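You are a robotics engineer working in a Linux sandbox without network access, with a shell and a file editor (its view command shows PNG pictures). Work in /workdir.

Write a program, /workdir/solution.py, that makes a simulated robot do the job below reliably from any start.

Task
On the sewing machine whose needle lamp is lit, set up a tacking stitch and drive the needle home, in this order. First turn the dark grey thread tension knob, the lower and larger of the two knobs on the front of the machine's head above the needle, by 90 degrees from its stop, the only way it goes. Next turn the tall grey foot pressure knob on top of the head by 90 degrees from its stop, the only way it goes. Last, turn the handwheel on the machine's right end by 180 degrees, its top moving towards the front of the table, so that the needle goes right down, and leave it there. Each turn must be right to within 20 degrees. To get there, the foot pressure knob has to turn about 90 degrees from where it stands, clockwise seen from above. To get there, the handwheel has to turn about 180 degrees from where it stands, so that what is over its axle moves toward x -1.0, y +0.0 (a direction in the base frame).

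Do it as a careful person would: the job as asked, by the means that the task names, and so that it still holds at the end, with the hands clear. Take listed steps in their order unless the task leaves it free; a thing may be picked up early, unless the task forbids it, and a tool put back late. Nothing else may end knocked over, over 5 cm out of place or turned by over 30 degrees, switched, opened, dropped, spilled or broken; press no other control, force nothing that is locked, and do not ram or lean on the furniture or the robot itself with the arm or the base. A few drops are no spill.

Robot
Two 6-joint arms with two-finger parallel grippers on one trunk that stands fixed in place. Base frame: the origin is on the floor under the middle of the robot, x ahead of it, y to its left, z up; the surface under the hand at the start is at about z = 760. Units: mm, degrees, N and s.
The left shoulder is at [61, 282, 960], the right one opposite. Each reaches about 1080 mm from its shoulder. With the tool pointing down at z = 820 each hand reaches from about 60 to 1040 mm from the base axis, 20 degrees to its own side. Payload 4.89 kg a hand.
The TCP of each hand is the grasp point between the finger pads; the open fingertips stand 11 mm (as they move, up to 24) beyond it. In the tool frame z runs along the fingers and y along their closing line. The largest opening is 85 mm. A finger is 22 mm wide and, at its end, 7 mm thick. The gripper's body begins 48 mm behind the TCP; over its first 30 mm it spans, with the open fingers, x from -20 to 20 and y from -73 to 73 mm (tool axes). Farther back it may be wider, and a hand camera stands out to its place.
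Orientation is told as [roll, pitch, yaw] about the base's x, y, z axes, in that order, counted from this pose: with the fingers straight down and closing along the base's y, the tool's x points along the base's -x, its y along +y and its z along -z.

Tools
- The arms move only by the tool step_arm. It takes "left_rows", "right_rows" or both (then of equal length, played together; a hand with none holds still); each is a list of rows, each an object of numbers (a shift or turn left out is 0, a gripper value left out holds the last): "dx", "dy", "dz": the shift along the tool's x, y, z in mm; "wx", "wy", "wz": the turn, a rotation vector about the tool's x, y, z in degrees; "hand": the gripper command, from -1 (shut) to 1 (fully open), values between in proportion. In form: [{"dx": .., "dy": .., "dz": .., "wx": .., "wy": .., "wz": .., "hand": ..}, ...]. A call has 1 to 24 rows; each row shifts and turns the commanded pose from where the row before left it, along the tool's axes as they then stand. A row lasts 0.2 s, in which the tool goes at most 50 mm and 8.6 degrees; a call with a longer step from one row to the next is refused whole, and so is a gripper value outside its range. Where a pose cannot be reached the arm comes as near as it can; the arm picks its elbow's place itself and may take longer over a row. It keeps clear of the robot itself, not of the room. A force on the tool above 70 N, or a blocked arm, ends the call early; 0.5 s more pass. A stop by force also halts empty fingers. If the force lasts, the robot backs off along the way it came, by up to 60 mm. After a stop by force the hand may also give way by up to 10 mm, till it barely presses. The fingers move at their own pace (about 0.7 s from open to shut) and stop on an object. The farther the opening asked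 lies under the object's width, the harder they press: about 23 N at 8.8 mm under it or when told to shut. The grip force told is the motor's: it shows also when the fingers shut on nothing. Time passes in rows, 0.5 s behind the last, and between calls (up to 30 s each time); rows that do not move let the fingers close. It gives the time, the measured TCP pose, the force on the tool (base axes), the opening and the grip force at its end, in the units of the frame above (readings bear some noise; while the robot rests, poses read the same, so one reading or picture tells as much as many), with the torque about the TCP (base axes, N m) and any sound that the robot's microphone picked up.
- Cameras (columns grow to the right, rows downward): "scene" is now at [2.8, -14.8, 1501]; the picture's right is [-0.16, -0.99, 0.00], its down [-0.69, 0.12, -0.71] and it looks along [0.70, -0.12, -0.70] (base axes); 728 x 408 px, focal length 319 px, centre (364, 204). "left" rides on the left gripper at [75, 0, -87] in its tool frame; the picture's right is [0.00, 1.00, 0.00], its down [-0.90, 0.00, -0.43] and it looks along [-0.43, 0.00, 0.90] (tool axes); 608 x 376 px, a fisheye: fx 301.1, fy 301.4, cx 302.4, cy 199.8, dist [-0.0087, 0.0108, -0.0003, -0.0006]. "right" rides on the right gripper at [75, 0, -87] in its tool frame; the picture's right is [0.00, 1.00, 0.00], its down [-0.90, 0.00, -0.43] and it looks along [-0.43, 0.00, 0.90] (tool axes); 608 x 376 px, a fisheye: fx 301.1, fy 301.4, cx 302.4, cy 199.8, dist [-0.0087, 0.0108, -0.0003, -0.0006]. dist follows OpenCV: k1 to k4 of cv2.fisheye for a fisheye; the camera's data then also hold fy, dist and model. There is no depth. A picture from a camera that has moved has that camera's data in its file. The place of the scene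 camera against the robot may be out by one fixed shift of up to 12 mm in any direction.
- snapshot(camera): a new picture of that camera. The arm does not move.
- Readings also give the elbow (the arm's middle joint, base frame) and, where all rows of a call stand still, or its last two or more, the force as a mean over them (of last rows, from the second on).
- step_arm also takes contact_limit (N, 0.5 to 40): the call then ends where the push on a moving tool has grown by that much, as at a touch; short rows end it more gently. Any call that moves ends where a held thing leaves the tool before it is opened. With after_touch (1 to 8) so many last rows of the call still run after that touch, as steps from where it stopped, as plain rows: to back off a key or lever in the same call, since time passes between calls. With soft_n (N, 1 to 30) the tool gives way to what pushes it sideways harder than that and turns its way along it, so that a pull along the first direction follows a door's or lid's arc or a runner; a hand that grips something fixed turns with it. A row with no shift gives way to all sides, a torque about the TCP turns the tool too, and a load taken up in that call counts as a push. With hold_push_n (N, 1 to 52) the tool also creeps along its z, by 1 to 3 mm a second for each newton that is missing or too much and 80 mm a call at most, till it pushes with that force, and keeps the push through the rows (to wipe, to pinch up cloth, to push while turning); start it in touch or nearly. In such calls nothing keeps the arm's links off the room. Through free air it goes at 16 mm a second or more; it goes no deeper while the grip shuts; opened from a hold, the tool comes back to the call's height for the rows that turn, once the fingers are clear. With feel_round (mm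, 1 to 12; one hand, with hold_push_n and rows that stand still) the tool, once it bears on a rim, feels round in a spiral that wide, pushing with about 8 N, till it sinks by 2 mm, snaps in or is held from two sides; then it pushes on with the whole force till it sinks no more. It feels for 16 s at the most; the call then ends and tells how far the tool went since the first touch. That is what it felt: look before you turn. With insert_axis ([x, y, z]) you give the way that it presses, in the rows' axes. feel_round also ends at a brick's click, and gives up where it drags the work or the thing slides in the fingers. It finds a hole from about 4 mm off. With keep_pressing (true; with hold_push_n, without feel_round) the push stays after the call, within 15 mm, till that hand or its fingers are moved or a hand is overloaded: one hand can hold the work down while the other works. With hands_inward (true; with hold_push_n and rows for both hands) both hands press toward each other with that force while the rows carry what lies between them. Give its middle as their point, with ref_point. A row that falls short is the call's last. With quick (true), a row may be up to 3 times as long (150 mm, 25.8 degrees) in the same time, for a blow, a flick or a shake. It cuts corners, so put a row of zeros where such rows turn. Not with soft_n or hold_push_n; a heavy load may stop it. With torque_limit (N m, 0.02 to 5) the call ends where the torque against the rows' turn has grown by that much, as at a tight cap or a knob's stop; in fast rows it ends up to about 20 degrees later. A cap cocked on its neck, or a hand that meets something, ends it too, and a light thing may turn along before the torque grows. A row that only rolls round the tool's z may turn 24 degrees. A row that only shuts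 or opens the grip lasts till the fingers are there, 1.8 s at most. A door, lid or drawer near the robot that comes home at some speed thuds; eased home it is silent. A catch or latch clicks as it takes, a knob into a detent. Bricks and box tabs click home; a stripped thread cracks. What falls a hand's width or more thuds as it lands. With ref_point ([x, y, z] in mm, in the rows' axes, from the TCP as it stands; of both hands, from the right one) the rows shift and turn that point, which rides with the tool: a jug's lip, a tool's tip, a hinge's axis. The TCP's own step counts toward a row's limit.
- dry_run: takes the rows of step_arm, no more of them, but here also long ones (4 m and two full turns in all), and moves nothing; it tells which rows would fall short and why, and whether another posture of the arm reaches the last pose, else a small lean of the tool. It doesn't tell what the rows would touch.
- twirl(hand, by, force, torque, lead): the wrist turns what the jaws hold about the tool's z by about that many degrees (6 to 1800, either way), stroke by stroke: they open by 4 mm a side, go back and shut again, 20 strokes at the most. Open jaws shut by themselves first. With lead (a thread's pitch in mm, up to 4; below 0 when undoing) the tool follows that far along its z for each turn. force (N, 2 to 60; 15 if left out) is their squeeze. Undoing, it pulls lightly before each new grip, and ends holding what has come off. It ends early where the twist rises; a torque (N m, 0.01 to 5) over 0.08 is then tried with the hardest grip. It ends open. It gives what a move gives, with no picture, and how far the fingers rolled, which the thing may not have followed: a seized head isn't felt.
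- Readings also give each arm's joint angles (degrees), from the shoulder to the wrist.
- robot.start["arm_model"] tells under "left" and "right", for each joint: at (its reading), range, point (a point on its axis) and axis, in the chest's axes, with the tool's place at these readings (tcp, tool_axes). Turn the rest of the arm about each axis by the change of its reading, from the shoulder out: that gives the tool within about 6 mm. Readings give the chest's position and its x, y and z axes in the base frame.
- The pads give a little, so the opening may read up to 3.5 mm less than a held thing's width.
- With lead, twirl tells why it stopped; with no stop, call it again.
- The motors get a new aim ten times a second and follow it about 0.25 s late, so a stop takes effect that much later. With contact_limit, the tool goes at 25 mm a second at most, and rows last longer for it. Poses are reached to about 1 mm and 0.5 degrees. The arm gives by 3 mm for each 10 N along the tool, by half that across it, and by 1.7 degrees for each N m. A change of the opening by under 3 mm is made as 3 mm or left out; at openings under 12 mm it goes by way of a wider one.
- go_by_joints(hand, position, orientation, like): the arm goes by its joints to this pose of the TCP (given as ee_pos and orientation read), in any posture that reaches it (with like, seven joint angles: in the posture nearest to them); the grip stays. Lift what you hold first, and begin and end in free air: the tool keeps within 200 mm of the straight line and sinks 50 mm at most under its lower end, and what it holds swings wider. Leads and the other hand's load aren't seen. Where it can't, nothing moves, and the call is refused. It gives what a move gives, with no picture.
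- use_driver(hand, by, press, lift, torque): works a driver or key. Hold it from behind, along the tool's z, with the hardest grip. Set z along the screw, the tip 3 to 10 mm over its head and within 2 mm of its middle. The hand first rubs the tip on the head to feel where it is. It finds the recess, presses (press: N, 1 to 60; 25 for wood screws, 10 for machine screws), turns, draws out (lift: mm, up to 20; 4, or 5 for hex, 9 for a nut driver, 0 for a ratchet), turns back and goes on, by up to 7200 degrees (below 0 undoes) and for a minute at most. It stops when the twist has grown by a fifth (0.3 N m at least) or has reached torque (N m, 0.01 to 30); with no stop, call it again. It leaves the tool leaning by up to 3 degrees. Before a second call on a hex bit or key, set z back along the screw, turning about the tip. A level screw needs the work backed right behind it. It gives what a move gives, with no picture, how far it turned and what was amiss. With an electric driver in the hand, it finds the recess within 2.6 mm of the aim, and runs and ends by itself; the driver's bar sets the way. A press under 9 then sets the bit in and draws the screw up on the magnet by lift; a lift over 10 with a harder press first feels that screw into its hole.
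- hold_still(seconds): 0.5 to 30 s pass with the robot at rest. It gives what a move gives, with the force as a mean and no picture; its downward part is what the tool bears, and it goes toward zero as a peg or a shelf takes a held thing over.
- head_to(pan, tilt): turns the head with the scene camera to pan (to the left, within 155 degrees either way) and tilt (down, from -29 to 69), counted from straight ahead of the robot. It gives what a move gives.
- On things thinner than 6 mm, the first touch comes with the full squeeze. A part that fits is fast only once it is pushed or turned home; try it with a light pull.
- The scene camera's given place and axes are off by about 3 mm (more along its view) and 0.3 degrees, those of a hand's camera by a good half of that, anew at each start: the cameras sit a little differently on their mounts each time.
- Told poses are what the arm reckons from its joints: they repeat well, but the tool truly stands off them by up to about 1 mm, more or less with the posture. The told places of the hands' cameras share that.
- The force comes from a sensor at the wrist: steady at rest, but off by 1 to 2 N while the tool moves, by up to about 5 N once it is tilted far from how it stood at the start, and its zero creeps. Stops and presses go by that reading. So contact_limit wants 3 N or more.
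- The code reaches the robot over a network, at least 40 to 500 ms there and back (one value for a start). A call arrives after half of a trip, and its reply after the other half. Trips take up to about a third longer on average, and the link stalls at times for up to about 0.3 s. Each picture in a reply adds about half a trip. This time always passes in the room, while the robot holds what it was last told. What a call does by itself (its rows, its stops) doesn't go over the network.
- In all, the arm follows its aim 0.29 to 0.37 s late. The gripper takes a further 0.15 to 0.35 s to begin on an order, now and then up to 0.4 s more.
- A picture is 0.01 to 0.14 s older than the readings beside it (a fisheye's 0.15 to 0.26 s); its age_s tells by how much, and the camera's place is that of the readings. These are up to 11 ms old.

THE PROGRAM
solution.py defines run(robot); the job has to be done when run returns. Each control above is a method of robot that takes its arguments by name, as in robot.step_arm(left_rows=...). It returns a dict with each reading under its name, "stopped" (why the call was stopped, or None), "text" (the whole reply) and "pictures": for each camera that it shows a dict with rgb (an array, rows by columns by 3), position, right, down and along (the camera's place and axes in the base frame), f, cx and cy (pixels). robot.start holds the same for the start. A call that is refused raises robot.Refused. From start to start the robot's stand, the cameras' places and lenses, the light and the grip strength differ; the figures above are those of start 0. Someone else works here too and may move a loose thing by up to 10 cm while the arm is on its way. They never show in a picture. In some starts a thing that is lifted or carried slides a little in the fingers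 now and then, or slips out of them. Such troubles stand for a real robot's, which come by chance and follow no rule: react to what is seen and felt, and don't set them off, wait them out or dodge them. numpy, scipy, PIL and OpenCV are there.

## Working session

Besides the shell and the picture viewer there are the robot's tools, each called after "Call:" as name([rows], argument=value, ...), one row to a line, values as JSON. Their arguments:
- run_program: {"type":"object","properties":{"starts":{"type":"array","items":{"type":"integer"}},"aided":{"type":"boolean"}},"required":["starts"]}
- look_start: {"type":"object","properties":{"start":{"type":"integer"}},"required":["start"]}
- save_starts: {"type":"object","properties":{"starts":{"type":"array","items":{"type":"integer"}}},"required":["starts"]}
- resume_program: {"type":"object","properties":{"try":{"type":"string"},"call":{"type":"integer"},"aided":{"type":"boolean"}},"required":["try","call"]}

Start 0 reads:
time: 0.0
left_ee_pos: [481.1, 287.1, 1248.5]
left_orientation: [-0.1, 0.1, 0.0]
left_wrist_force: [0.0, 0.0, 0.0]
left_moment: [0.0, 0.0, 0.0]
left_finger_gap: 85.1
left_finger_force: 0.1
left_joint angles: [-0.2, -7.5, 0.0, 81.3, 73.7, 89.9, -0.2]
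left_elbow: [4.9, 412.9, 1380.9]
right_ee_pos: [379.5, -80.6, 1281.3]
right_orientation: [0.0, 0.0, 0.0]
right_wrist_force: [0.0, 0.0, 0.0]
right_moment: [0.0, 0.0, 0.0]
right_finger_gap: 85.1
right_finger_force: 0.0
right_joint angles: [30.0, -2.7, 0.0, 72.0, 69.3, 90.0, 30.1]
right_elbow: [39.1, -424.0, 1385.0]
chest position: [-0.0, -0.1, 959.9]
chest axes: [[1.0, -0.0002, 0.0], [0.0002, 1.0, 0.0], [0.0, 0.0, 1.0]]
head pan, tilt: [-9.4, 44.7]
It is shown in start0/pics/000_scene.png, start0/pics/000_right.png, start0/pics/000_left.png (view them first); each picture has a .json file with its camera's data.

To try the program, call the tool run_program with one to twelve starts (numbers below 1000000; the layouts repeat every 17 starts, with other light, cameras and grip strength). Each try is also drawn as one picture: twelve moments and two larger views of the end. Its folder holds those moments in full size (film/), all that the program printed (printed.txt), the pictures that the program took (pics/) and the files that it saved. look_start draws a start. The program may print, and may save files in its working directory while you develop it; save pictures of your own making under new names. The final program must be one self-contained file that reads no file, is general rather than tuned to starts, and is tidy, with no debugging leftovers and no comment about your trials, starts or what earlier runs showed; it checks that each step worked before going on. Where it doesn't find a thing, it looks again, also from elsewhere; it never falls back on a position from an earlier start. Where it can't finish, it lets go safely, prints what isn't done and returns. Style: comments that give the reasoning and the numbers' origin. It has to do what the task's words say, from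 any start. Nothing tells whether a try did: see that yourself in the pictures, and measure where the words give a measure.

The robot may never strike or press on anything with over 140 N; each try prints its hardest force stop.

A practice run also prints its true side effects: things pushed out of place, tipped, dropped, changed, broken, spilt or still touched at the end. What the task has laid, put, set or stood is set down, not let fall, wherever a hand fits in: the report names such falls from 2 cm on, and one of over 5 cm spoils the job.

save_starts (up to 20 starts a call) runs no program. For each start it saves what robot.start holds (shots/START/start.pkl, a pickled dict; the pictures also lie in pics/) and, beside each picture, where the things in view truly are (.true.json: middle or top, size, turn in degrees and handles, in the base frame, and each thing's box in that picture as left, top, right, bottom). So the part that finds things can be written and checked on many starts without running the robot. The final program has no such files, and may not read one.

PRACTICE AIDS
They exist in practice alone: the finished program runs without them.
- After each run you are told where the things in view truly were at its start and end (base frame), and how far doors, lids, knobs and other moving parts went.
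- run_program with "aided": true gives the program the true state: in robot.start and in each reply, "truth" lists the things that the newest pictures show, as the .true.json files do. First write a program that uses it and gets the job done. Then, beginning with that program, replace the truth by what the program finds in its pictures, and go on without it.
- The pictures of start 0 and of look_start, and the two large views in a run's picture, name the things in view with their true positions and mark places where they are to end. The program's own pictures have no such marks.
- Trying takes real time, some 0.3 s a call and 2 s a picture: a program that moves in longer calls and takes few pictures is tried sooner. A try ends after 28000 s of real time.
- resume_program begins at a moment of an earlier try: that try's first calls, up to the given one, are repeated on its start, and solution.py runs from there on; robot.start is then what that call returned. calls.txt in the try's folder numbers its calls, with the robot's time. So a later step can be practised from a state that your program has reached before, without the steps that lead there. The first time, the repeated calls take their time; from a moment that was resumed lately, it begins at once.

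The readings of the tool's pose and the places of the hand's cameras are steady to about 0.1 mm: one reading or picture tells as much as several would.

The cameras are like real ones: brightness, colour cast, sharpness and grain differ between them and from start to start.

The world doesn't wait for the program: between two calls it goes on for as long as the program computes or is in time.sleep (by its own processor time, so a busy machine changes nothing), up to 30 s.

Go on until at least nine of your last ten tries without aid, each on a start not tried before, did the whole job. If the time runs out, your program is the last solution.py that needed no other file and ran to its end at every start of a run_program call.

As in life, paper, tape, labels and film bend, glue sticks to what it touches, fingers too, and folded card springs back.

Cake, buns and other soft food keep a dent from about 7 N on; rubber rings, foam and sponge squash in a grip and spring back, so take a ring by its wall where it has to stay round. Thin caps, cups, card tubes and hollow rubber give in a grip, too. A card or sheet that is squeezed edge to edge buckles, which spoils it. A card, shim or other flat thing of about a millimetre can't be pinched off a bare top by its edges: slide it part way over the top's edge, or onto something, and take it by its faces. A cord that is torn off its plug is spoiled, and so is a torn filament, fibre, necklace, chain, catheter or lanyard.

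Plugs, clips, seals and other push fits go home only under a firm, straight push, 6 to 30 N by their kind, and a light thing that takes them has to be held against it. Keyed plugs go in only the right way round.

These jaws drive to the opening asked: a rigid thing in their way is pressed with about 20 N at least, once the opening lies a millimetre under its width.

```bash
cd /workdir; ls -laR . | head -50; cat start0/pics/*.json; nproc; free -g; python3 -c "import cv2, numpy, scipy; print(cv2.__version__, numpy.__version__, scipy.__version__)"
```

```text
.:
total 16
drwxr-xr-x  4 agent agent 4096 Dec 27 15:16 .
drwxr-xr-x 22 root  root  4096 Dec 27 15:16 ..
drwxr-xr-x  2 agent agent 4096 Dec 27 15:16 pics
drwxr-xr-x  3 agent agent 4096 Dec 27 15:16 start0

./pics:
total 8
drwxr-xr-x 2 agent agent 4096 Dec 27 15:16 .
drwxr-xr-x 4 agent agent 4096 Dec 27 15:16 ..

./start0:
total 12
drwxr-xr-x 3 agent agent 4096 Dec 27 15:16 .
drwxr-xr-x 4 agent agent 4096 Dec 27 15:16 ..
drwxr-xr-x 2 agent agent 4096 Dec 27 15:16 pics

./start0/pics:
total 980
drwxr-xr-x 2 agent agent   4096 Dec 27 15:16 .
drwxr-xr-x 3 agent agent   4096 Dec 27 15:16 ..
-rw-r--r-- 1 agent agent    271 Jan  1  1970 000_left.json
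-rw-r--r-- 1 agent agent 295792 Jan  1  1970 000_left.png
-rw-r--r-- 1 agent agent    271 Jan  1  1970 000_right.json
-rw-r--r-- 1 agent agent 278478 Jan  1  1970 000_right.png
-rw-r--r-- 1 agent agent    193 Jan  1  1970 000_scene.json
-rw-r--r-- 1 agent agent 403504 Jan  1  1970 000_scene.png
{"position": [406.4, 286.9, 1336.0], "right": [0.0016, 1.0, -0.001], "down": [0.9029, -0.001, 0.4299], "along": [0.4299, -0.0015, -0.9029], "f": 301.1, "cx": 302.4, "cy": 199.8, "fy": 301.4, "dist": [-0.0087, 0.0108, -0.0003, -0.0006], "model": "fisheye", "age_s": 0.219}{"position": [305.0, -79.0, 1368.6], "right": [0.0022, 1.0, 0.0011], "down": [0.9021, -0.0025, 0.4315], "along": [0.4315, 0.0001, -0.9021], "f": 301.1, "cx": 302.4, "cy": 199.8, "fy": 301.4, "dist": [-0.0087, 0.0108, -0.0003, -0.0006], "model": "fisheye", "age_s": 0.191}{"position": [2.8, -14.8, 1501.0], "right": [-0.164, -0.9865, 0.0], "down": [-0.6938, 0.1154, -0.7109], "along": [0.7013, -0.1166, -0.7033], "f": 319.1, "cx": 364.0, "cy": 204.0, "age_s": 0.04}2
               total        used        free      shared  buff/cache   available
Mem:               3           0           3           0           0           3
Swap:              0           0           0
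4.12.0 2.3.5 1.16.1
```

View /workdir/start0/pics/000_scene.png

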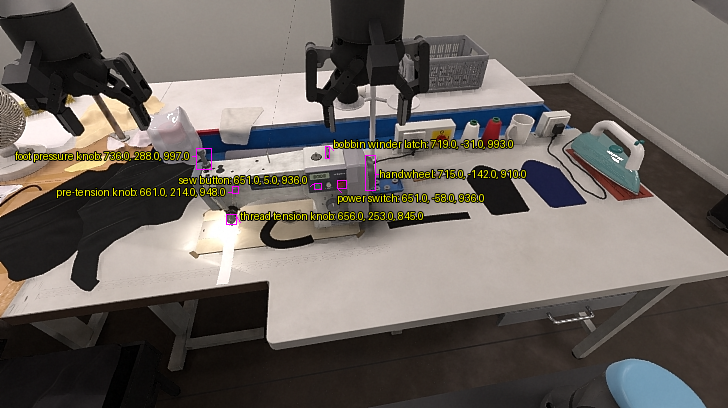

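View /workdir/start0/pics/000_right.png

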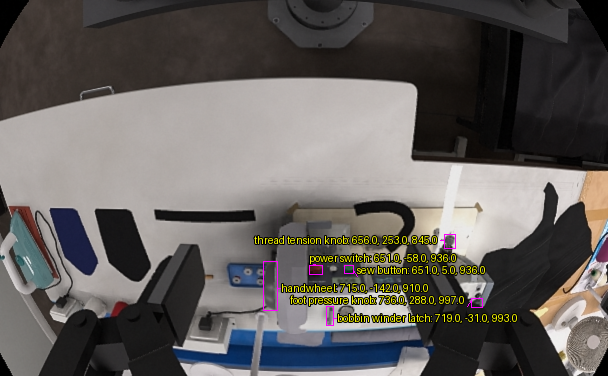

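View /workdir/start0/pics/000_left.png

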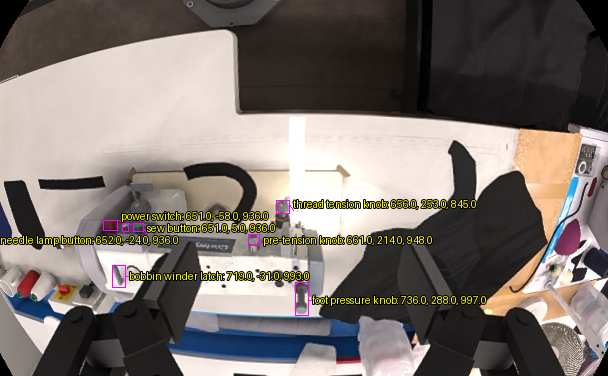

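Call:
save_starts(starts=[0,1,2,3,4,5,6,7,8,9,10,11,12,13,14,15,16])

```text
shots/0: start.pkl, pics/000_scene.true.json, pics/000_right.true.json, pics/000_left.true.json
shots/1: start.pkl, pics/000_scene.true.json, pics/000_right.true.json, pics/000_left.true.json
shots/2: start.pkl, pics/000_scene.true.json, pics/000_right.true.json, pics/000_left.true.json
shots/3: start.pkl, pics/000_scene.true.json, pics/000_right.true.json, pics/000_left.true.json
shots/4: start.pkl, pics/000_scene.true.json, pics/000_right.true.json, pics/000_left.true.json
shots/5: start.pkl, pics/000_scene.true.json, pics/000_right.true.json, pics/000_left.true.json
shots/6: start.pkl, pics/000_scene.true.json, pics/000_right.true.json, pics/000_left.true.json
shots/7: start.pkl, pics/000_scene.true.json, pics/000_right.true.json, pics/000_left.true.json
shots/8: start.pkl, pics/000_scene.true.json, pics/000_right.true.json, pics/000_left.true.json
shots/9: start.pkl, pics/000_scene.true.json, pics/000_right.true.json, pics/000_left.true.json
shots/10: start.pkl, pics/000_scene.true.json, pics/000_right.true.json, pics/000_left.true.json
shots/11: start.pkl, pics/000_scene.true.json, pics/000_right.true.json, pics/000_left.true.json
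shots/12: start.pkl, pics/000_scene.true.json, pics/000_right.true.json, pics/000_left.true.json
shots/13: start.pkl, pics/000_scene.true.json, pics/000_right.true.json, pics/000_left.true.json
shots/14: start.pkl, pics/000_scene.true.json, pics/000_right.true.json, pics/000_left.true.json
shots/15: start.pkl, pics/000_scene.true.json, pics/000_right.true.json, pics/000_left.true.json
shots/16: start.pkl, pics/000_scene.true.json, pics/000_right.true.json, pics/000_left.true.json
```

```bash
cd /workdir; ls -R shots | head -30; cat shots/0/pics/*scene.true.json
```

```text
shots:
0
1
10
11
12
13
14
15
16
2
3
4
5
6
7
8
9

shots/0:
pics
start.pkl

shots/0/pics:
000_left.json
000_left.png
000_left.true.json
000_right.json
000_right.png
000_right.true.json
{"time_s": 0.0, "things": [{"name": "thread tension knob", "centre": [656.0, 253.0, 845.0], "handles": [[655.0, 253.0, 845.0]], "moves": "turns", "axis": [1.0, 0.0, 0.0], "pivot": [660.0, 253.0, 845.0], "now": 0.0, "shut_open": [0.0, 180.0], "box": [226, 214, 236, 224]}, {"name": "foot pressure knob", "centre": [736.0, 288.0, 997.0], "handles": [[736.0, 288.0, 1019.0]], "moves": "turns", "axis": [0.0, 0.0, -1.0], "pivot": [736.0, 288.0, 1010.0], "now": 0.0, "shut_open": [0.0, 180.0], "box": [196, 148, 211, 169]}, {"name": "handwheel", "centre": [715.0, -142.0, 910.0], "handles": [[715.0, -144.0, 910.0]], "moves": "turns", "axis": [0.0, -1.0, 0.0], "pivot": [715.0, -140.0, 910.0], "now": 0.0, "shut_open": [0.0, 360.0], "box": [365, 155, 375, 190]}, {"name": "pre-tension knob", "centre": [661.0, 214.0, 948.0], "handles": [[661.0, 214.0, 948.0]], "moves": "turns", "axis": [1.0, 0.0, 0.0], "pivot": [660.0, 214.0, 948.0], "now": 90.0, "shut_open": [0.0, 180.0], "box": [232, 186, 238, 193]}, {"name": "power switch", "centre":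 [651.0, -58.0, 936.0], "moves": "turns", "axis": [0.0, 0.0, 1.0], "pivot": [657.0, -56.0, 936.0], "now": 14.0, "shut_open": [-14.0, 14.0], "box": [337, 180, 346, 188]}, {"name": "needle lamp button", "centre": [652.0, -24.0, 936.0], "moves": "slides", "axis": [1.0, 0.0, 0.0], "now": -0.0, "shut_open": [0.0, 3.0]}, {"name": "sew button", "centre": [651.0, 5.0, 936.0], "moves": "slides", "axis": [1.0, 0.0, 0.0], "now": -0.0, "shut_open": [0.0, 3.0], "box": [314, 183, 321, 189]}, {"name": "bobbin winder latch", "centre": [719.0, -31.0, 993.0], "handles": [[703.0, -30.0, 995.0]], "moves": "turns", "axis": [0.0, 0.0, -1.0], "pivot": [735.0, -32.0, 990.0], "now": 0.0, "shut_open": [0.0, 26.0], "box": [325, 146, 329, 158]}]}
```

```bash
cd /workdir; cat > t1.py <<'E'
import pickle, json, numpy as np
np.set_printoptions(suppress=True, precision=2)
s=pickle.load(open('shots/0/start.pkl','rb'))
for k,v in s.items():
    if k=='pictures':
        for c,p in v.items(): print(c,{a:(b if a!='rgb' else b.shape) for a,b in p.items()})
    else: print(k,':',v)
for i in range(17):
    s=pickle.load(open(f'shots/{i}/start.pkl','rb'))
    T={}
    for c in ['scene','left','right']:
        for t in json.load(open(f'shots/{i}/pics/000_{c}.true.json'))['things']:
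            T.setdefault(t['name'],t)
    print(i,s['left_ee_pos'],s['right_ee_pos'],s['chest position'],s['head pan, tilt'], s['pictures']['scene']['position'], s['pictures']['scene']['f'])
    for n,t in T.items():
        print('    ',n,t.get('centre'),t.get('pivot'),t.get('handles'),t.get('axis'),t.get('now'),t.get('shut_open'))
E
python3 t1.py
```

```text
stopped : None
text : time: 0.0
left_ee_pos: [481.1, 287.1, 1248.5]
left_orientation: [-0.1, 0.1, 0.0]
left_wrist_force: [0.0, 0.0, 0.0]
left_moment: [0.0, 0.0, 0.0]
left_finger_gap: 85.1
left_finger_force: 0.1
left_joint angles: [-0.2, -7.5, 0.0, 81.3, 73.7, 89.9, -0.2]
left_elbow: [4.9, 412.9, 1380.9]
right_ee_pos: [379.5, -80.6, 1281.3]
right_orientation: [0.0, 0.0, 0.0]
right_wrist_force: [0.0, 0.0, 0.0]
right_moment: [0.0, 0.0, 0.0]
right_finger_gap: 85.1
right_finger_force: 0.0
right_joint angles: [30.0, -2.7, 0.0, 72.0, 69.3, 90.0, 30.1]
right_elbow: [39.1, -424.0, 1385.0]
chest position: [-0.0, -0.1, 959.9]
chest axes: [[1.0, -0.0002, 0.0], [0.0002, 1.0, 0.0], [0.0, 0.0, 1.0]]
head pan, tilt: [-9.4, 44.7]
time : 0.0
left_ee_pos : [481.1, 287.1, 1248.5]
left_orientation : [-0.1, 0.1, 0.0]
left_wrist_force : [0.0, 0.0, 0.0]
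left_moment : [0.0, 0.0, 0.0]
left_finger_gap : 85.1
left_finger_force : 0.1
left_joint angles : [-0.2, -7.5, 0.0, 81.3, 73.7, 89.9, -0.2]
left_elbow : [4.9, 412.9, 1380.9]
right_ee_pos : [379.5, -80.6, 1281.3]
right_orientation : [0.0, 0.0, 0.0]
right_wrist_force : [0.0, 0.0, 0.0]
right_moment : [0.0, 0.0, 0.0]
right_finger_gap : 85.1
right_finger_force : 0.0
right_joint angles : [30.0, -2.7, 0.0, 72.0, 69.3, 90.0, 30.1]
right_elbow : [39.1, -424.0, 1385.0]
chest position : [-0.0, -0.1, 959.9]
chest axes : [[1.0, -0.0002, 0.0], [0.0002, 1.0, 0.0], [0.0, 0.0, 1.0]]
head pan, tilt : [-9.4, 44.7]
scene {'position': array([   2.8,  -14.8, 1501. ]), 'right': array([-0.16, -0.99,  0.  ]), 'down': array([-0.69,  0.12, -0.71]), 'along': array([ 0.7 , -0.12, -0.7 ]), 'f': 319.1, 'cx': 364.0, 'cy': 204.0, 'age_s': 0.04, 'rgb': (408, 728, 3)}
right {'position': array([ 305. ,  -79. , 1368.6]), 'right': array([0., 1., 0.]), 'down': array([ 0.9 , -0.  ,  0.43]), 'along': array([ 0.43,  0.  , -0.9 ]), 'f': 301.1, 'cx': 302.4, 'cy': 199.8, 'fy': 301.4, 'dist': array([-0.01,  0.01, -0.  , -0.  ]), 'model': 'fisheye', 'age_s': 0.191, 'rgb': (376, 608, 3)}
left {'position': array([ 406.4,  286.9, 1336. ]), 'right': array([ 0.,  1., -0.]), 'down': array([ 0.9 , -0.  ,  0.43]), 'along': array([ 0.43, -0.  , -0.9 ]), 'f': 301.1, 'cx': 302.4, 'cy': 199.8, 'fy': 301.4, 'dist': array([-0.01,  0.01, -0.  , -0.  ]), 'model': 'fisheye', 'age_s': 0.219, 'rgb': (376, 608, 3)}
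arm_model : {'left': {'at': [-0.22, -7.5, 0.0, 81.3, 73.73, 89.91, -0.22], 'range': [[-170.0, 170.0], [-95.0, 112.0], [0.0, 0.0], [2.0, 164.0], [-66.0, 273.0], [-170.0, 170.0], [-175.0, 175.0]], 'point': [[60.0, 420.0, 0.0], [60.5, 282.0, 0.0], [60.5, 282.0, 0.0], [4.5, 412.8, 421.4], [381.0, 414.2, 530.7], [381.5, 287.2, 530.7], [481.3, 287.5, 430.6]], 'axis': [[0.0, 0.0, -1.0], [-0.0039, 1.0, 0.0], [0.0, 0.0, 0.0], [-0.0039, 1.0, 0.0], [0.0039, -1.0, 0.0], [1.0, 0.0039, -0.0012], [0.0012, 0.0016, 1.0]], 'slides': [False, False, False, False, False, False, False], 'tcp': [481.2, 287.3, 288.6], 'tool_axes': [[-1.0, 0.0, 0.0012], [0.0, 1.0, -0.0016], [-0.0012, -0.0016, -1.0]]}, 'right': {'at': [30.03, -2.74, 0.0, 72.03, 69.33, 90.01, 30.06], 'range': [[-170.0, 170.0], [-95.0, 112.0], [0.0, 0.0], [2.0, 164.0], [-66.0, 273.0], [-170.0, 170.0], [-175.0, 175.0]], 'point': [[60.0, -420.0, 0.0], [-9.1, -300.5, 0.0], [-9.1, -300.5, 0.0], [38.9, -424.1, 424.5], [356.3, -240.6, 563.1], [292.8, -130.7, 563.1], [379.4, -80.6, 463.2]], 'axis': [[0.0, 0.0, 1.0], [-0.5005, 0.8657, 0.0], [0.0, 0.0, 0.0], [-0.5005, 0.8657, 0.0], [0.5005, -0.8657, 0.0], [-0.8657, -0.5005, -0.0007], [0.0007, 0.0002, -1.0]], 'slides': [False, False, False, False, False, False, False], 'tcp': [379.5, -80.6, 321.2], 'tool_axes': [[-1.0, 0.0005, -0.0007], [0.0005, 1.0, 0.0002], [0.0007, 0.0002, -1.0]]}}
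0 [481.1, 287.1, 1248.5] [379.5, -80.6, 1281.3] [-0.0, -0.1, 959.9] [-9.4, 44.7] [   2.8  -14.8 1501. ] 319.1
     thread tension knob [656.0, 253.0, 845.0] [660.0, 253.0, 845.0] [[655.0, 253.0, 845.0]] [1.0, 0.0, 0.0] 0.0 [0.0, 180.0]
     foot pressure knob [736.0, 288.0, 997.0] [736.0, 288.0, 1010.0] [[736.0, 288.0, 1019.0]] [0.0, 0.0, -1.0] 0.0 [0.0, 180.0]
     handwheel [715.0, -142.0, 910.0] [715.0, -140.0, 910.0] [[715.0, -144.0, 910.0]] [0.0, -1.0, 0.0] 0.0 [0.0, 360.0]
     pre-tension knob [661.0, 214.0, 948.0] [660.0, 214.0, 948.0] [[661.0, 214.0, 948.0]] [1.0, 0.0, 0.0] 90.0 [0.0, 180.0]
     power switch [651.0, -58.0, 936.0] [657.0, -56.0, 936.0] None [0.0, 0.0, 1.0] 14.0 [-14.0, 14.0]
     needle lamp button [652.0, -24.0, 936.0] None None [1.0, 0.0, 0.0] -0.0 [0.0, 3.0]
     sew button [651.0, 5.0, 936.0] None None [1.0, 0.0, 0.0] -0.0 [0.0, 3.0]
     bobbin winder latch [719.0, -31.0, 993.0] [735.0, -32.0, 990.0] [[703.0, -30.0, 995.0]] [0.0, 0.0, -1.0] 0.0 [0.0, 26.0]
1 [391.2, 268.1, 1288.6] [383.1, -58.6, 1292.7] [-0.1, -0.0, 960.1] [-5.1, 40.9] [   7.1   -8.4 1507.1] 329.2
     thread tension knob [556.0, 253.0, 845.0] [560.0, 253.0, 845.0] [[555.0, 253.0, 845.0]] [1.0, 0.0, 0.0] 0.0 [0.0, 180.0]
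     foot pressure knob [636.0, 288.0, 997.0] [636.0, 288.0, 1010.0] [[636.0, 288.0, 1019.0]] [0.0, 0.0, -1.0] 0.0 [0.0, 180.0]
     handwheel [615.0, -142.0, 910.0] [615.0, -140.0, 910.0] [[615.0, -144.0, 910.0]] [0.0, -1.0, 0.0] 0.0 [0.0, 360.0]
     bobbin winder latch [619.0, -30.0, 993.0] [635.0, -32.0, 990.0] [[603.0, -30.0, 995.0]] [0.0, 0.0, -1.0] 0.0 [0.0, 26.0]
     pre-tension knob [561.0, 214.0, 948.0] [560.0, 214.0, 948.0] [[561.0, 214.0, 948.0]] [1.0, 0.0, 0.0] 90.0 [0.0, 180.0]
     winder spindle [615.0, 0.0, 985.0] [615.0, 0.0, 985.0] None [0.0, 0.0, 1.0] 0.0 [0.0, 360.0]
     power switch [551.0, -58.0, 936.0] [557.0, -56.0, 936.0] None [0.0, 0.0, 1.0] 14.0 [-14.0, 14.0]
     sew button [551.0, 5.0, 936.0] None None [1.0, 0.0, 0.0] -0.0 [0.0, 3.0]
2 [385.9, 276.3, 1352.3] [379.8, -79.9, 1292.9] [0.1, -0.1, 959.9] [14.7, 39.7] [   5.4   24.  1509.2] 327.7
     thread tension knob [656.0, 253.0, 845.0] [660.0, 253.0, 845.0] [[655.0, 253.0, 845.0]] [1.0, 0.0, 0.0] 0.0 [0.0, 180.0]
     foot pressure knob [736.0, 288.0, 997.0] [736.0, 288.0, 1010.0] [[736.0, 288.0, 1019.0]] [0.0, 0.0, -1.0] 0.0 [0.0, 180.0]
     handwheel [715.0, -142.0, 910.0] [715.0, -140.0, 910.0] [[715.0, -144.0, 910.0]] [0.0, -1.0, 0.0] 0.0 [0.0, 360.0]
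     power switch [651.0, -58.0, 936.0] [657.0, -56.0, 936.0] None [0.0, 0.0, 1.0] 14.0 [-14.0, 14.0]
3 [330.5, 203.0, 1321.5] [373.8, -104.7, 1273.0] [-0.0, -0.1, 959.8] [-3.6, 40.8] [   7.4   -5.8 1507.3] 262.4
     thread tension knob [656.0, 253.0, 845.0] [660.0, 253.0, 845.0] [[655.0, 253.0, 845.0]] [1.0, 0.0, 0.0] 0.0 [0.0, 180.0]
     foot pressure knob [736.0, 288.0, 997.0] [736.0, 288.0, 1010.0] [[736.0, 288.0, 1019.0]] [0.0, 0.0, -1.0] 0.0 [0.0, 180.0]
     handwheel [715.0, -142.0, 910.0] [715.0, -140.0, 910.0] [[715.0, -144.0, 910.0]] [0.0, -1.0, 0.0] 0.0 [0.0, 360.0]
     power switch [651.0, -58.0, 936.0] [657.0, -56.0, 936.0] None [0.0, 0.0, 1.0] 14.0 [-14.0, 14.0]
4 [396.9, 259.5, 1280.7] [376.0, -95.9, 1295.2] [0.1, -0.0, 960.0] [18.4, 47.9] [  -3.5   27.3 1496.1] 290.3
     thread tension knob [556.0, 253.0, 845.0] [560.0, 253.0, 845.0] [[555.0, 253.0, 845.0]] [1.0, 0.0, 0.0] 0.0 [0.0, 180.0]
     foot pressure knob [636.0, 288.0, 997.0] [636.0, 288.0, 1010.0] [[636.0, 288.0, 1019.0]] [0.0, 0.0, -1.0] 0.0 [0.0, 180.0]
     handwheel [615.0, -142.0, 910.0] [615.0, -140.0, 910.0] [[615.0, -144.0, 910.0]] [0.0, -1.0, 0.0] 0.0 [0.0, 360.0]
     pre-tension knob [561.0, 214.0, 948.0] [560.0, 214.0, 948.0] [[561.0, 214.0, 948.0]] [1.0, 0.0, 0.0] 90.0 [0.0, 180.0]
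     bobbin winder latch [619.0, -30.0, 993.0] [635.0, -32.0, 990.0] [[603.0, -30.0, 995.0]] [0.0, 0.0, -1.0] 0.0 [0.0, 26.0]
     power switch [551.0, -58.0, 936.0] [557.0, -56.0, 936.0] None [0.0, 0.0, 1.0] 14.0 [-14.0, 14.0]
     winder spindle [615.0, 0.0, 985.0] [615.0, 0.0, 985.0] None [0.0, 0.0, 1.0] 0.0 [0.0, 360.0]
     sew button [551.0, 5.0, 936.0] None None [1.0, 0.0, 0.0] -0.0 [0.0, 3.0]
5 [488.1, 276.0, 1249.1] [377.3, -89.0, 1271.1] [0.1, -0.0, 960.1] [-12.7, 31.8] [  11.4  -21.9 1522.4] 259.7
     thread tension knob [656.0, 253.0, 845.0] [660.0, 253.0, 845.0] [[655.0, 253.0, 845.0]] [1.0, 0.0, 0.0] 0.0 [0.0, 180.0]
     foot pressure knob [736.0, 288.0, 997.0] [736.0, 288.0, 1010.0] [[736.0, 288.0, 1019.0]] [0.0, 0.0, -1.0] 0.0 [0.0, 180.0]
     handwheel [715.0, -142.0, 910.0] [715.0, -140.0, 910.0] [[715.0, -144.0, 910.0]] [0.0, -1.0, 0.0] 0.0 [0.0, 360.0]
     pre-tension knob [661.0, 214.0, 948.0] [660.0, 214.0, 948.0] [[661.0, 214.0, 948.0]] [1.0, 0.0, 0.0] 90.0 [0.0, 180.0]
     power switch [651.0, -58.0, 936.0] [657.0, -56.0, 936.0] None [0.0, 0.0, 1.0] 14.0 [-14.0, 14.0]
     needle lamp button [652.0, -24.0, 936.0] None None [1.0, 0.0, 0.0] -0.0 [0.0, 3.0]
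     sew button [651.0, 5.0, 936.0] None None [1.0, 0.0, 0.0] -0.0 [0.0, 3.0]
     winder spindle [715.0, 0.0, 985.0] [715.0, 0.0, 985.0] None [0.0, 0.0, 1.0] 0.0 [0.0, 360.0]
     bobbin winder latch [719.0, -31.0, 993.0] [735.0, -32.0, 990.0] [[703.0, -30.0, 995.0]] [0.0, 0.0, -1.0] 0.0 [0.0, 26.0]
6 [411.2, 235.5, 1286.5] [378.5, -84.2, 1287.5] [0.0, -0.1, 960.2] [-2.8, 37.0] [  10.4   -4.7 1513.6] 289.9
     thread tension knob [656.0, 253.0, 845.0] [660.0, 253.0, 845.0] [[655.0, 253.0, 845.0]] [1.0, 0.0, 0.0] 0.0 [0.0, 180.0]
     foot pressure knob [736.0, 288.0, 997.0] [736.0, 288.0, 1010.0] [[736.0, 288.0, 1019.0]] [0.0, 0.0, -1.0] 0.0 [0.0, 180.0]
     handwheel [715.0, -142.0, 910.0] [715.0, -140.0, 910.0] [[715.0, -144.0, 910.0]] [0.0, -1.0, 0.0] 0.0 [0.0, 360.0]
     pre-tension knob [661.0, 214.0, 948.0] [660.0, 214.0, 948.0] [[661.0, 214.0, 948.0]] [1.0, 0.0, 0.0] 90.0 [0.0, 180.0]
     power switch [651.0, -58.0, 936.0] [657.0, -56.0, 936.0] None [0.0, 0.0, 1.0] 14.0 [-14.0, 14.0]
7 [417.6, 225.9, 1280.4] [369.4, -119.2, 1324.7] [-0.1, 0.0, 960.2] [11.1, 48.6] [  -1.4   16.6 1495. ] 247.4
     thread tension knob [556.0, 253.0, 845.0] [560.0, 253.0, 845.0] [[555.0, 253.0, 845.0]] [1.0, 0.0, 0.0] 0.0 [0.0, 180.0]
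     foot pressure knob [636.0, 288.0, 997.0] [636.0, 288.0, 1010.0] [[636.0, 288.0, 1019.0]] [0.0, 0.0, -1.0] 0.0 [0.0, 180.0]
     handwheel [615.0, -142.0, 910.0] [615.0, -140.0, 910.0] [[615.0, -144.0, 910.0]] [0.0, -1.0, 0.0] 0.0 [0.0, 360.0]
     pre-tension knob [561.0, 214.0, 948.0] [560.0, 214.0, 948.0] [[561.0, 214.0, 948.0]] [1.0, 0.0, 0.0] 90.0 [0.0, 180.0]
     winder spindle [615.0, 0.0, 985.0] [615.0, 0.0, 985.0] None [0.0, 0.0, 1.0] 0.0 [0.0, 360.0]
     bobbin winder latch [619.0, -30.0, 993.0] [635.0, -32.0, 990.0] [[603.0, -30.0, 995.0]] [0.0, 0.0, -1.0] 0.0 [0.0, 26.0]
     sew button [551.0, 5.0, 936.0] None None [1.0, 0.0, 0.0] -0.0 [0.0, 3.0]
     power switch [551.0, -58.0, 936.0] [557.0, -56.0, 936.0] None [0.0, 0.0, 1.0] 14.0 [-14.0, 14.0]
8 [341.5, 184.6, 1332.7] [376.6, -93.7, 1291.8] [-0.1, -0.2, 960.0] [-11.1, 43.6] [   3.4  -17.6 1502.7] 255.2
     thread tension knob [656.0, 253.0, 845.0] [660.0, 253.0, 845.0] [[655.0, 253.0, 845.0]] [1.0, 0.0, 0.0] 0.0 [0.0, 180.0]
     foot pressure knob [736.0, 288.0, 997.0] [736.0, 288.0, 1010.0] [[736.0, 288.0, 1019.0]] [0.0, 0.0, -1.0] 0.0 [0.0, 180.0]
     handwheel [715.0, -142.0, 910.0] [715.0, -140.0, 910.0] [[715.0, -144.0, 910.0]] [0.0, -1.0, 0.0] 0.0 [0.0, 360.0]
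9 [411.5, 235.2, 1288.0] [381.3, -70.7, 1271.0] [-0.1, -0.1, 960.1] [14.9, 37.1] [   7.2   24.7 1513.5] 262.8
     thread tension knob [656.0, 253.0, 845.0] [660.0, 253.0, 845.0] [[655.0, 253.0, 845.0]] [1.0, 0.0, 0.0] 0.0 [0.0, 180.0]
     foot pressure knob [736.0, 288.0, 997.0] [736.0, 288.0, 1010.0] [[736.0, 288.0, 1019.0]] [0.0, 0.0, -1.0] 0.0 [0.0, 180.0]
     handwheel [715.0, -142.0, 910.0] [715.0, -140.0, 910.0] [[715.0, -144.0, 910.0]] [0.0, -1.0, 0.0] 0.0 [0.0, 360.0]
     pre-tension knob [661.0, 214.0, 948.0] [660.0, 214.0, 948.0] [[661.0, 214.0, 948.0]] [1.0, 0.0, 0.0] 90.0 [0.0, 180.0]
     power switch [651.0, -58.0, 936.0] [657.0, -56.0, 936.0] None [0.0, 0.0, 1.0] 14.0 [-14.0, 14.0]
     sew button [651.0, 5.0, 936.0] None None [1.0, 0.0, 0.0] -0.0 [0.0, 3.0]
     bobbin winder latch [719.0, -31.0, 993.0] [735.0, -32.0, 990.0] [[703.0, -30.0, 995.0]] [0.0, 0.0, -1.0] 0.0 [0.0, 26.0]
     winder spindle [715.0, 0.0, 985.0] [715.0, 0.0, 985.0] None [0.0, 0.0, 1.0] 0.0 [0.0, 360.0]
10 [343.1, 181.4, 1303.3] [383.7, -57.2, 1249.1] [-0.0, -0.0, 960.0] [9.0, 39.0] [   7.8   14.9 1510.2] 284.5
     thread tension knob [556.0, 253.0, 845.0] [560.0, 253.0, 845.0] [[555.0, 253.0, 845.0]] [1.0, 0.0, 0.0] 0.0 [0.0, 180.0]
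     foot pressure knob [636.0, 288.0, 997.0] [636.0, 288.0, 1010.0] [[636.0, 288.0, 1019.0]] [0.0, 0.0, -1.0] 0.0 [0.0, 180.0]
     handwheel [615.0, -142.0, 910.0] [615.0, -140.0, 910.0] [[615.0, -144.0, 910.0]] [0.0, -1.0, 0.0] 0.0 [0.0, 360.0]
     bobbin winder latch [619.0, -30.0, 993.0] [635.0, -32.0, 990.0] [[603.0, -30.0, 995.0]] [0.0, 0.0, -1.0] 0.0 [0.0, 26.0]
     power switch [551.0, -58.0, 936.0] [557.0, -56.0, 936.0] None [0.0, 0.0, 1.0] 14.0 [-14.0, 14.0]
     winder spindle [615.0, 0.0, 985.0] [615.0, 0.0, 985.0] None [0.0, 0.0, 1.0] 0.0 [0.0, 360.0]
     needle lamp button [552.0, -24.0, 936.0] None None [1.0, 0.0, 0.0] -0.0 [0.0, 3.0]
     sew button [551.0, 5.0, 936.0] None None [1.0, 0.0, 0.0] -0.0 [0.0, 3.0]
     pre-tension knob [561.0, 214.0, 948.0] [560.0, 214.0, 948.0] [[561.0, 214.0, 948.0]] [1.0, 0.0, 0.0] 90.0 [0.0, 180.0]
     stitch length dial [553.0, -30.0, 858.0] [550.0, -30.0, 858.0] [[551.0, -30.0, 858.0]] [1.0, 0.0, 0.0] 0.0 [-90.0, 90.0]
11 [324.8, 211.7, 1310.3] [381.8, -64.9, 1316.5] [-0.1, 0.3, 960.2] [18.0, 32.2] [   8.8   30.8 1521.7] 265.6
     thread tension knob [656.0, 253.0, 845.0] [660.0, 253.0, 845.0] [[655.0, 253.0, 845.0]] [1.0, 0.0, 0.0] 0.0 [0.0, 180.0]
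     foot pressure knob [736.0, 288.0, 997.0] [736.0, 288.0, 1010.0] [[736.0, 288.0, 1019.0]] [0.0, 0.0, -1.0] 0.0 [0.0, 180.0]
     handwheel [715.0, -142.0, 910.0] [715.0, -140.0, 910.0] [[715.0, -144.0, 910.0]] [0.0, -1.0, 0.0] 0.0 [0.0, 360.0]
12 [376.9, 288.2, 1336.0] [373.2, -106.3, 1248.7] [0.2, 0.0, 959.9] [-10.1, 36.1] [   9.7  -17.  1515.2] 298.9
     thread tension knob [656.0, 253.0, 845.0] [660.0, 253.0, 845.0] [[655.0, 253.0, 845.0]] [1.0, 0.0, 0.0] 0.0 [0.0, 180.0]
     foot pressure knob [736.0, 288.0, 997.0] [736.0, 288.0, 1010.0] [[736.0, 288.0, 1019.0]] [0.0, 0.0, -1.0] 0.0 [0.0, 180.0]
     handwheel [715.0, -142.0, 910.0] [715.0, -140.0, 910.0] [[715.0, -144.0, 910.0]] [0.0, -1.0, 0.0] 0.0 [0.0, 360.0]
     power switch [651.0, -58.0, 936.0] [657.0, -56.0, 936.0] None [0.0, 0.0, 1.0] 14.0 [-14.0, 14.0]
     sew button [651.0, 5.0, 936.0] None None [1.0, 0.0, 0.0] -0.0 [0.0, 3.0]
     bobbin winder latch [719.0, -30.0, 993.0] [735.0, -32.0, 990.0] [[703.0, -30.0, 995.0]] [0.0, 0.0, -1.0] 0.0 [0.0, 26.0]
     winder spindle [715.0, 0.0, 985.0] [715.0, 0.0, 985.0] None [0.0, 0.0, 1.0] 0.0 [0.0, 360.0]
13 [379.5, 284.6, 1360.3] [371.0, -113.6, 1248.9] [0.1, -0.2, 959.9] [4.3, 45.7] [   2.8    6.7 1499.5] 289.4
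     thread tension knob [556.0, 253.0, 845.0] [560.0, 253.0, 845.0] [[555.0, 253.0, 845.0]] [1.0, 0.0, 0.0] 0.0 [0.0, 180.0]
     foot pressure knob [636.0, 288.0, 997.0] [636.0, 288.0, 1010.0] [[636.0, 288.0, 1019.0]] [0.0, 0.0, -1.0] 0.0 [0.0, 180.0]
     handwheel [615.0, -142.0, 910.0] [615.0, -140.0, 910.0] [[615.0, -144.0, 910.0]] [0.0, -1.0, 0.0] 0.0 [0.0, 360.0]
     power switch [551.0, -58.0, 936.0] [557.0, -56.0, 936.0] None [0.0, 0.0, 1.0] 14.0 [-14.0, 14.0]
     bobbin winder latch [619.0, -30.0, 993.0] [635.0, -32.0, 990.0] [[603.0, -30.0, 995.0]] [0.0, 0.0, -1.0] 0.0 [0.0, 26.0]
     winder spindle [615.0, 0.0, 985.0] [615.0, 0.0, 985.0] None [0.0, 0.0, 1.0] 0.0 [0.0, 360.0]
     sew button [551.0, 5.0, 936.0] None None [1.0, 0.0, 0.0] -0.0 [0.0, 3.0]
     stitch length dial [553.0, -30.0, 858.0] [550.0, -30.0, 858.0] [[551.0, -30.0, 858.0]] [1.0, 0.0, 0.0] 0.0 [-90.0, 90.0]
14 [426.1, 207.8, 1249.3] [365.9, -128.6, 1316.3] [-0.0, -0.1, 960.0] [15.0, 27.6] [  12.5   26.4 1529.8] 254.4
     thread tension knob [656.0, 253.0, 845.0] [660.0, 253.0, 845.0] [[655.0, 253.0, 845.0]] [1.0, 0.0, 0.0] 0.0 [0.0, 180.0]
     foot pressure knob [736.0, 288.0, 997.0] [736.0, 288.0, 1010.0] [[736.0, 288.0, 1019.0]] [0.0, 0.0, -1.0] 0.0 [0.0, 180.0]
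     handwheel [715.0, -142.0, 910.0] [715.0, -140.0, 910.0] [[715.0, -144.0, 910.0]] [0.0, -1.0, 0.0] 0.0 [0.0, 360.0]
     pre-tension knob [661.0, 214.0, 948.0] [660.0, 214.0, 948.0] [[661.0, 214.0, 948.0]] [1.0, 0.0, 0.0] 90.0 [0.0, 180.0]
     sew button [651.0, 5.0, 936.0] None None [1.0, 0.0, 0.0] -0.0 [0.0, 3.0]
     winder spindle [715.0, 0.0, 985.0] [715.0, 0.0, 985.0] None [0.0, 0.0, 1.0] 0.0 [0.0, 360.0]
15 [389.0, 271.8, 1298.5] [370.8, -113.9, 1322.5] [-0.2, -0.1, 959.9] [3.8, 44.8] [   3.8    5.9 1500.8] 247.0
     thread tension knob [656.0, 253.0, 845.0] [660.0, 253.0, 845.0] [[655.0, 253.0, 845.0]] [1.0, 0.0, 0.0] 0.0 [0.0, 180.0]
     foot pressure knob [736.0, 288.0, 997.0] [736.0, 288.0, 1010.0] [[736.0, 288.0, 1019.0]] [0.0, 0.0, -1.0] 0.0 [0.0, 180.0]
     handwheel [715.0, -142.0, 910.0] [715.0, -140.0, 910.0] [[715.0, -144.0, 910.0]] [0.0, -1.0, 0.0] 0.0 [0.0, 360.0]
     pre-tension knob [661.0, 214.0, 948.0] [660.0, 214.0, 948.0] [[661.0, 214.0, 948.0]] [1.0, 0.0, 0.0] 90.0 [0.0, 180.0]
16 [412.4, 234.4, 1270.2] [449.1, -153.2, 1249.6] [-0.1, -0.1, 960.1] [-4.1, 37.1] [  10.2   -6.9 1513.3] 279.1
     thread tension knob [656.0, 253.0, 845.0] [660.0, 253.0, 845.0] [[655.0, 253.0, 845.0]] [1.0, 0.0, 0.0] 0.0 [0.0, 180.0]
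     foot pressure knob [736.0, 288.0, 997.0] [736.0, 288.0, 1010.0] [[736.0, 288.0, 1019.0]] [0.0, 0.0, -1.0] 0.0 [0.0, 180.0]
     handwheel [715.0, -142.0, 910.0] [715.0, -140.0, 910.0] [[715.0, -144.0, 910.0]] [0.0, -1.0, 0.0] 0.0 [0.0, 360.0]
     power switch [651.0, -58.0, 936.0] [657.0, -56.0, 936.0] None [0.0, 0.0, 1.0] 14.0 [-14.0, 14.0]
     bobbin winder latch [719.0, -31.0, 993.0] [735.0, -32.0, 990.0] [[703.0, -30.0, 995.0]] [0.0, 0.0, -1.0] 0.0 [0.0, 26.0]
     winder spindle [715.0, 0.0, 985.0] [715.0, 0.0, 985.0] None [0.0, 0.0, 1.0] 0.0 [0.0, 360.0]
     sew button [651.0, 5.0, 936.0] None None [1.0, 0.0, 0.0] -0.0 [0.0, 3.0]
     pre-tension knob [661.0, 214.0, 948.0] [660.0, 214.0, 948.0] [[661.0, 214.0, 948.0]] [1.0, 0.0, 0.0] 90.0 [0.0, 180.0]
```

```bash
cd /workdir; cat > t2.py <<'E'
import pickle, json, numpy as np, cv2
for c,cols in [('scene',3),('left',3),('right',3)]:
    ims=[pickle.load(open(f'shots/{i}/start.pkl','rb'))['pictures'][c]['rgb'].copy() for i in range(17)]
    for i,im in enumerate(ims): cv2.putText(im,str(i),(10,30),0,1,(255,255,0),2)
    ims.append(np.zeros_like(ims[0]))
    for h in range(2):
        sub=ims[h*9:h*9+9]
        M=np.vstack([np.hstack(sub[r*3:r*3+3]) for r in range(3)])
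        cv2.imwrite(f'/tmp/m_{c}{h}.png',M[:,:,::-1])
E
python3 t2.py
```

```text
(no output)
```

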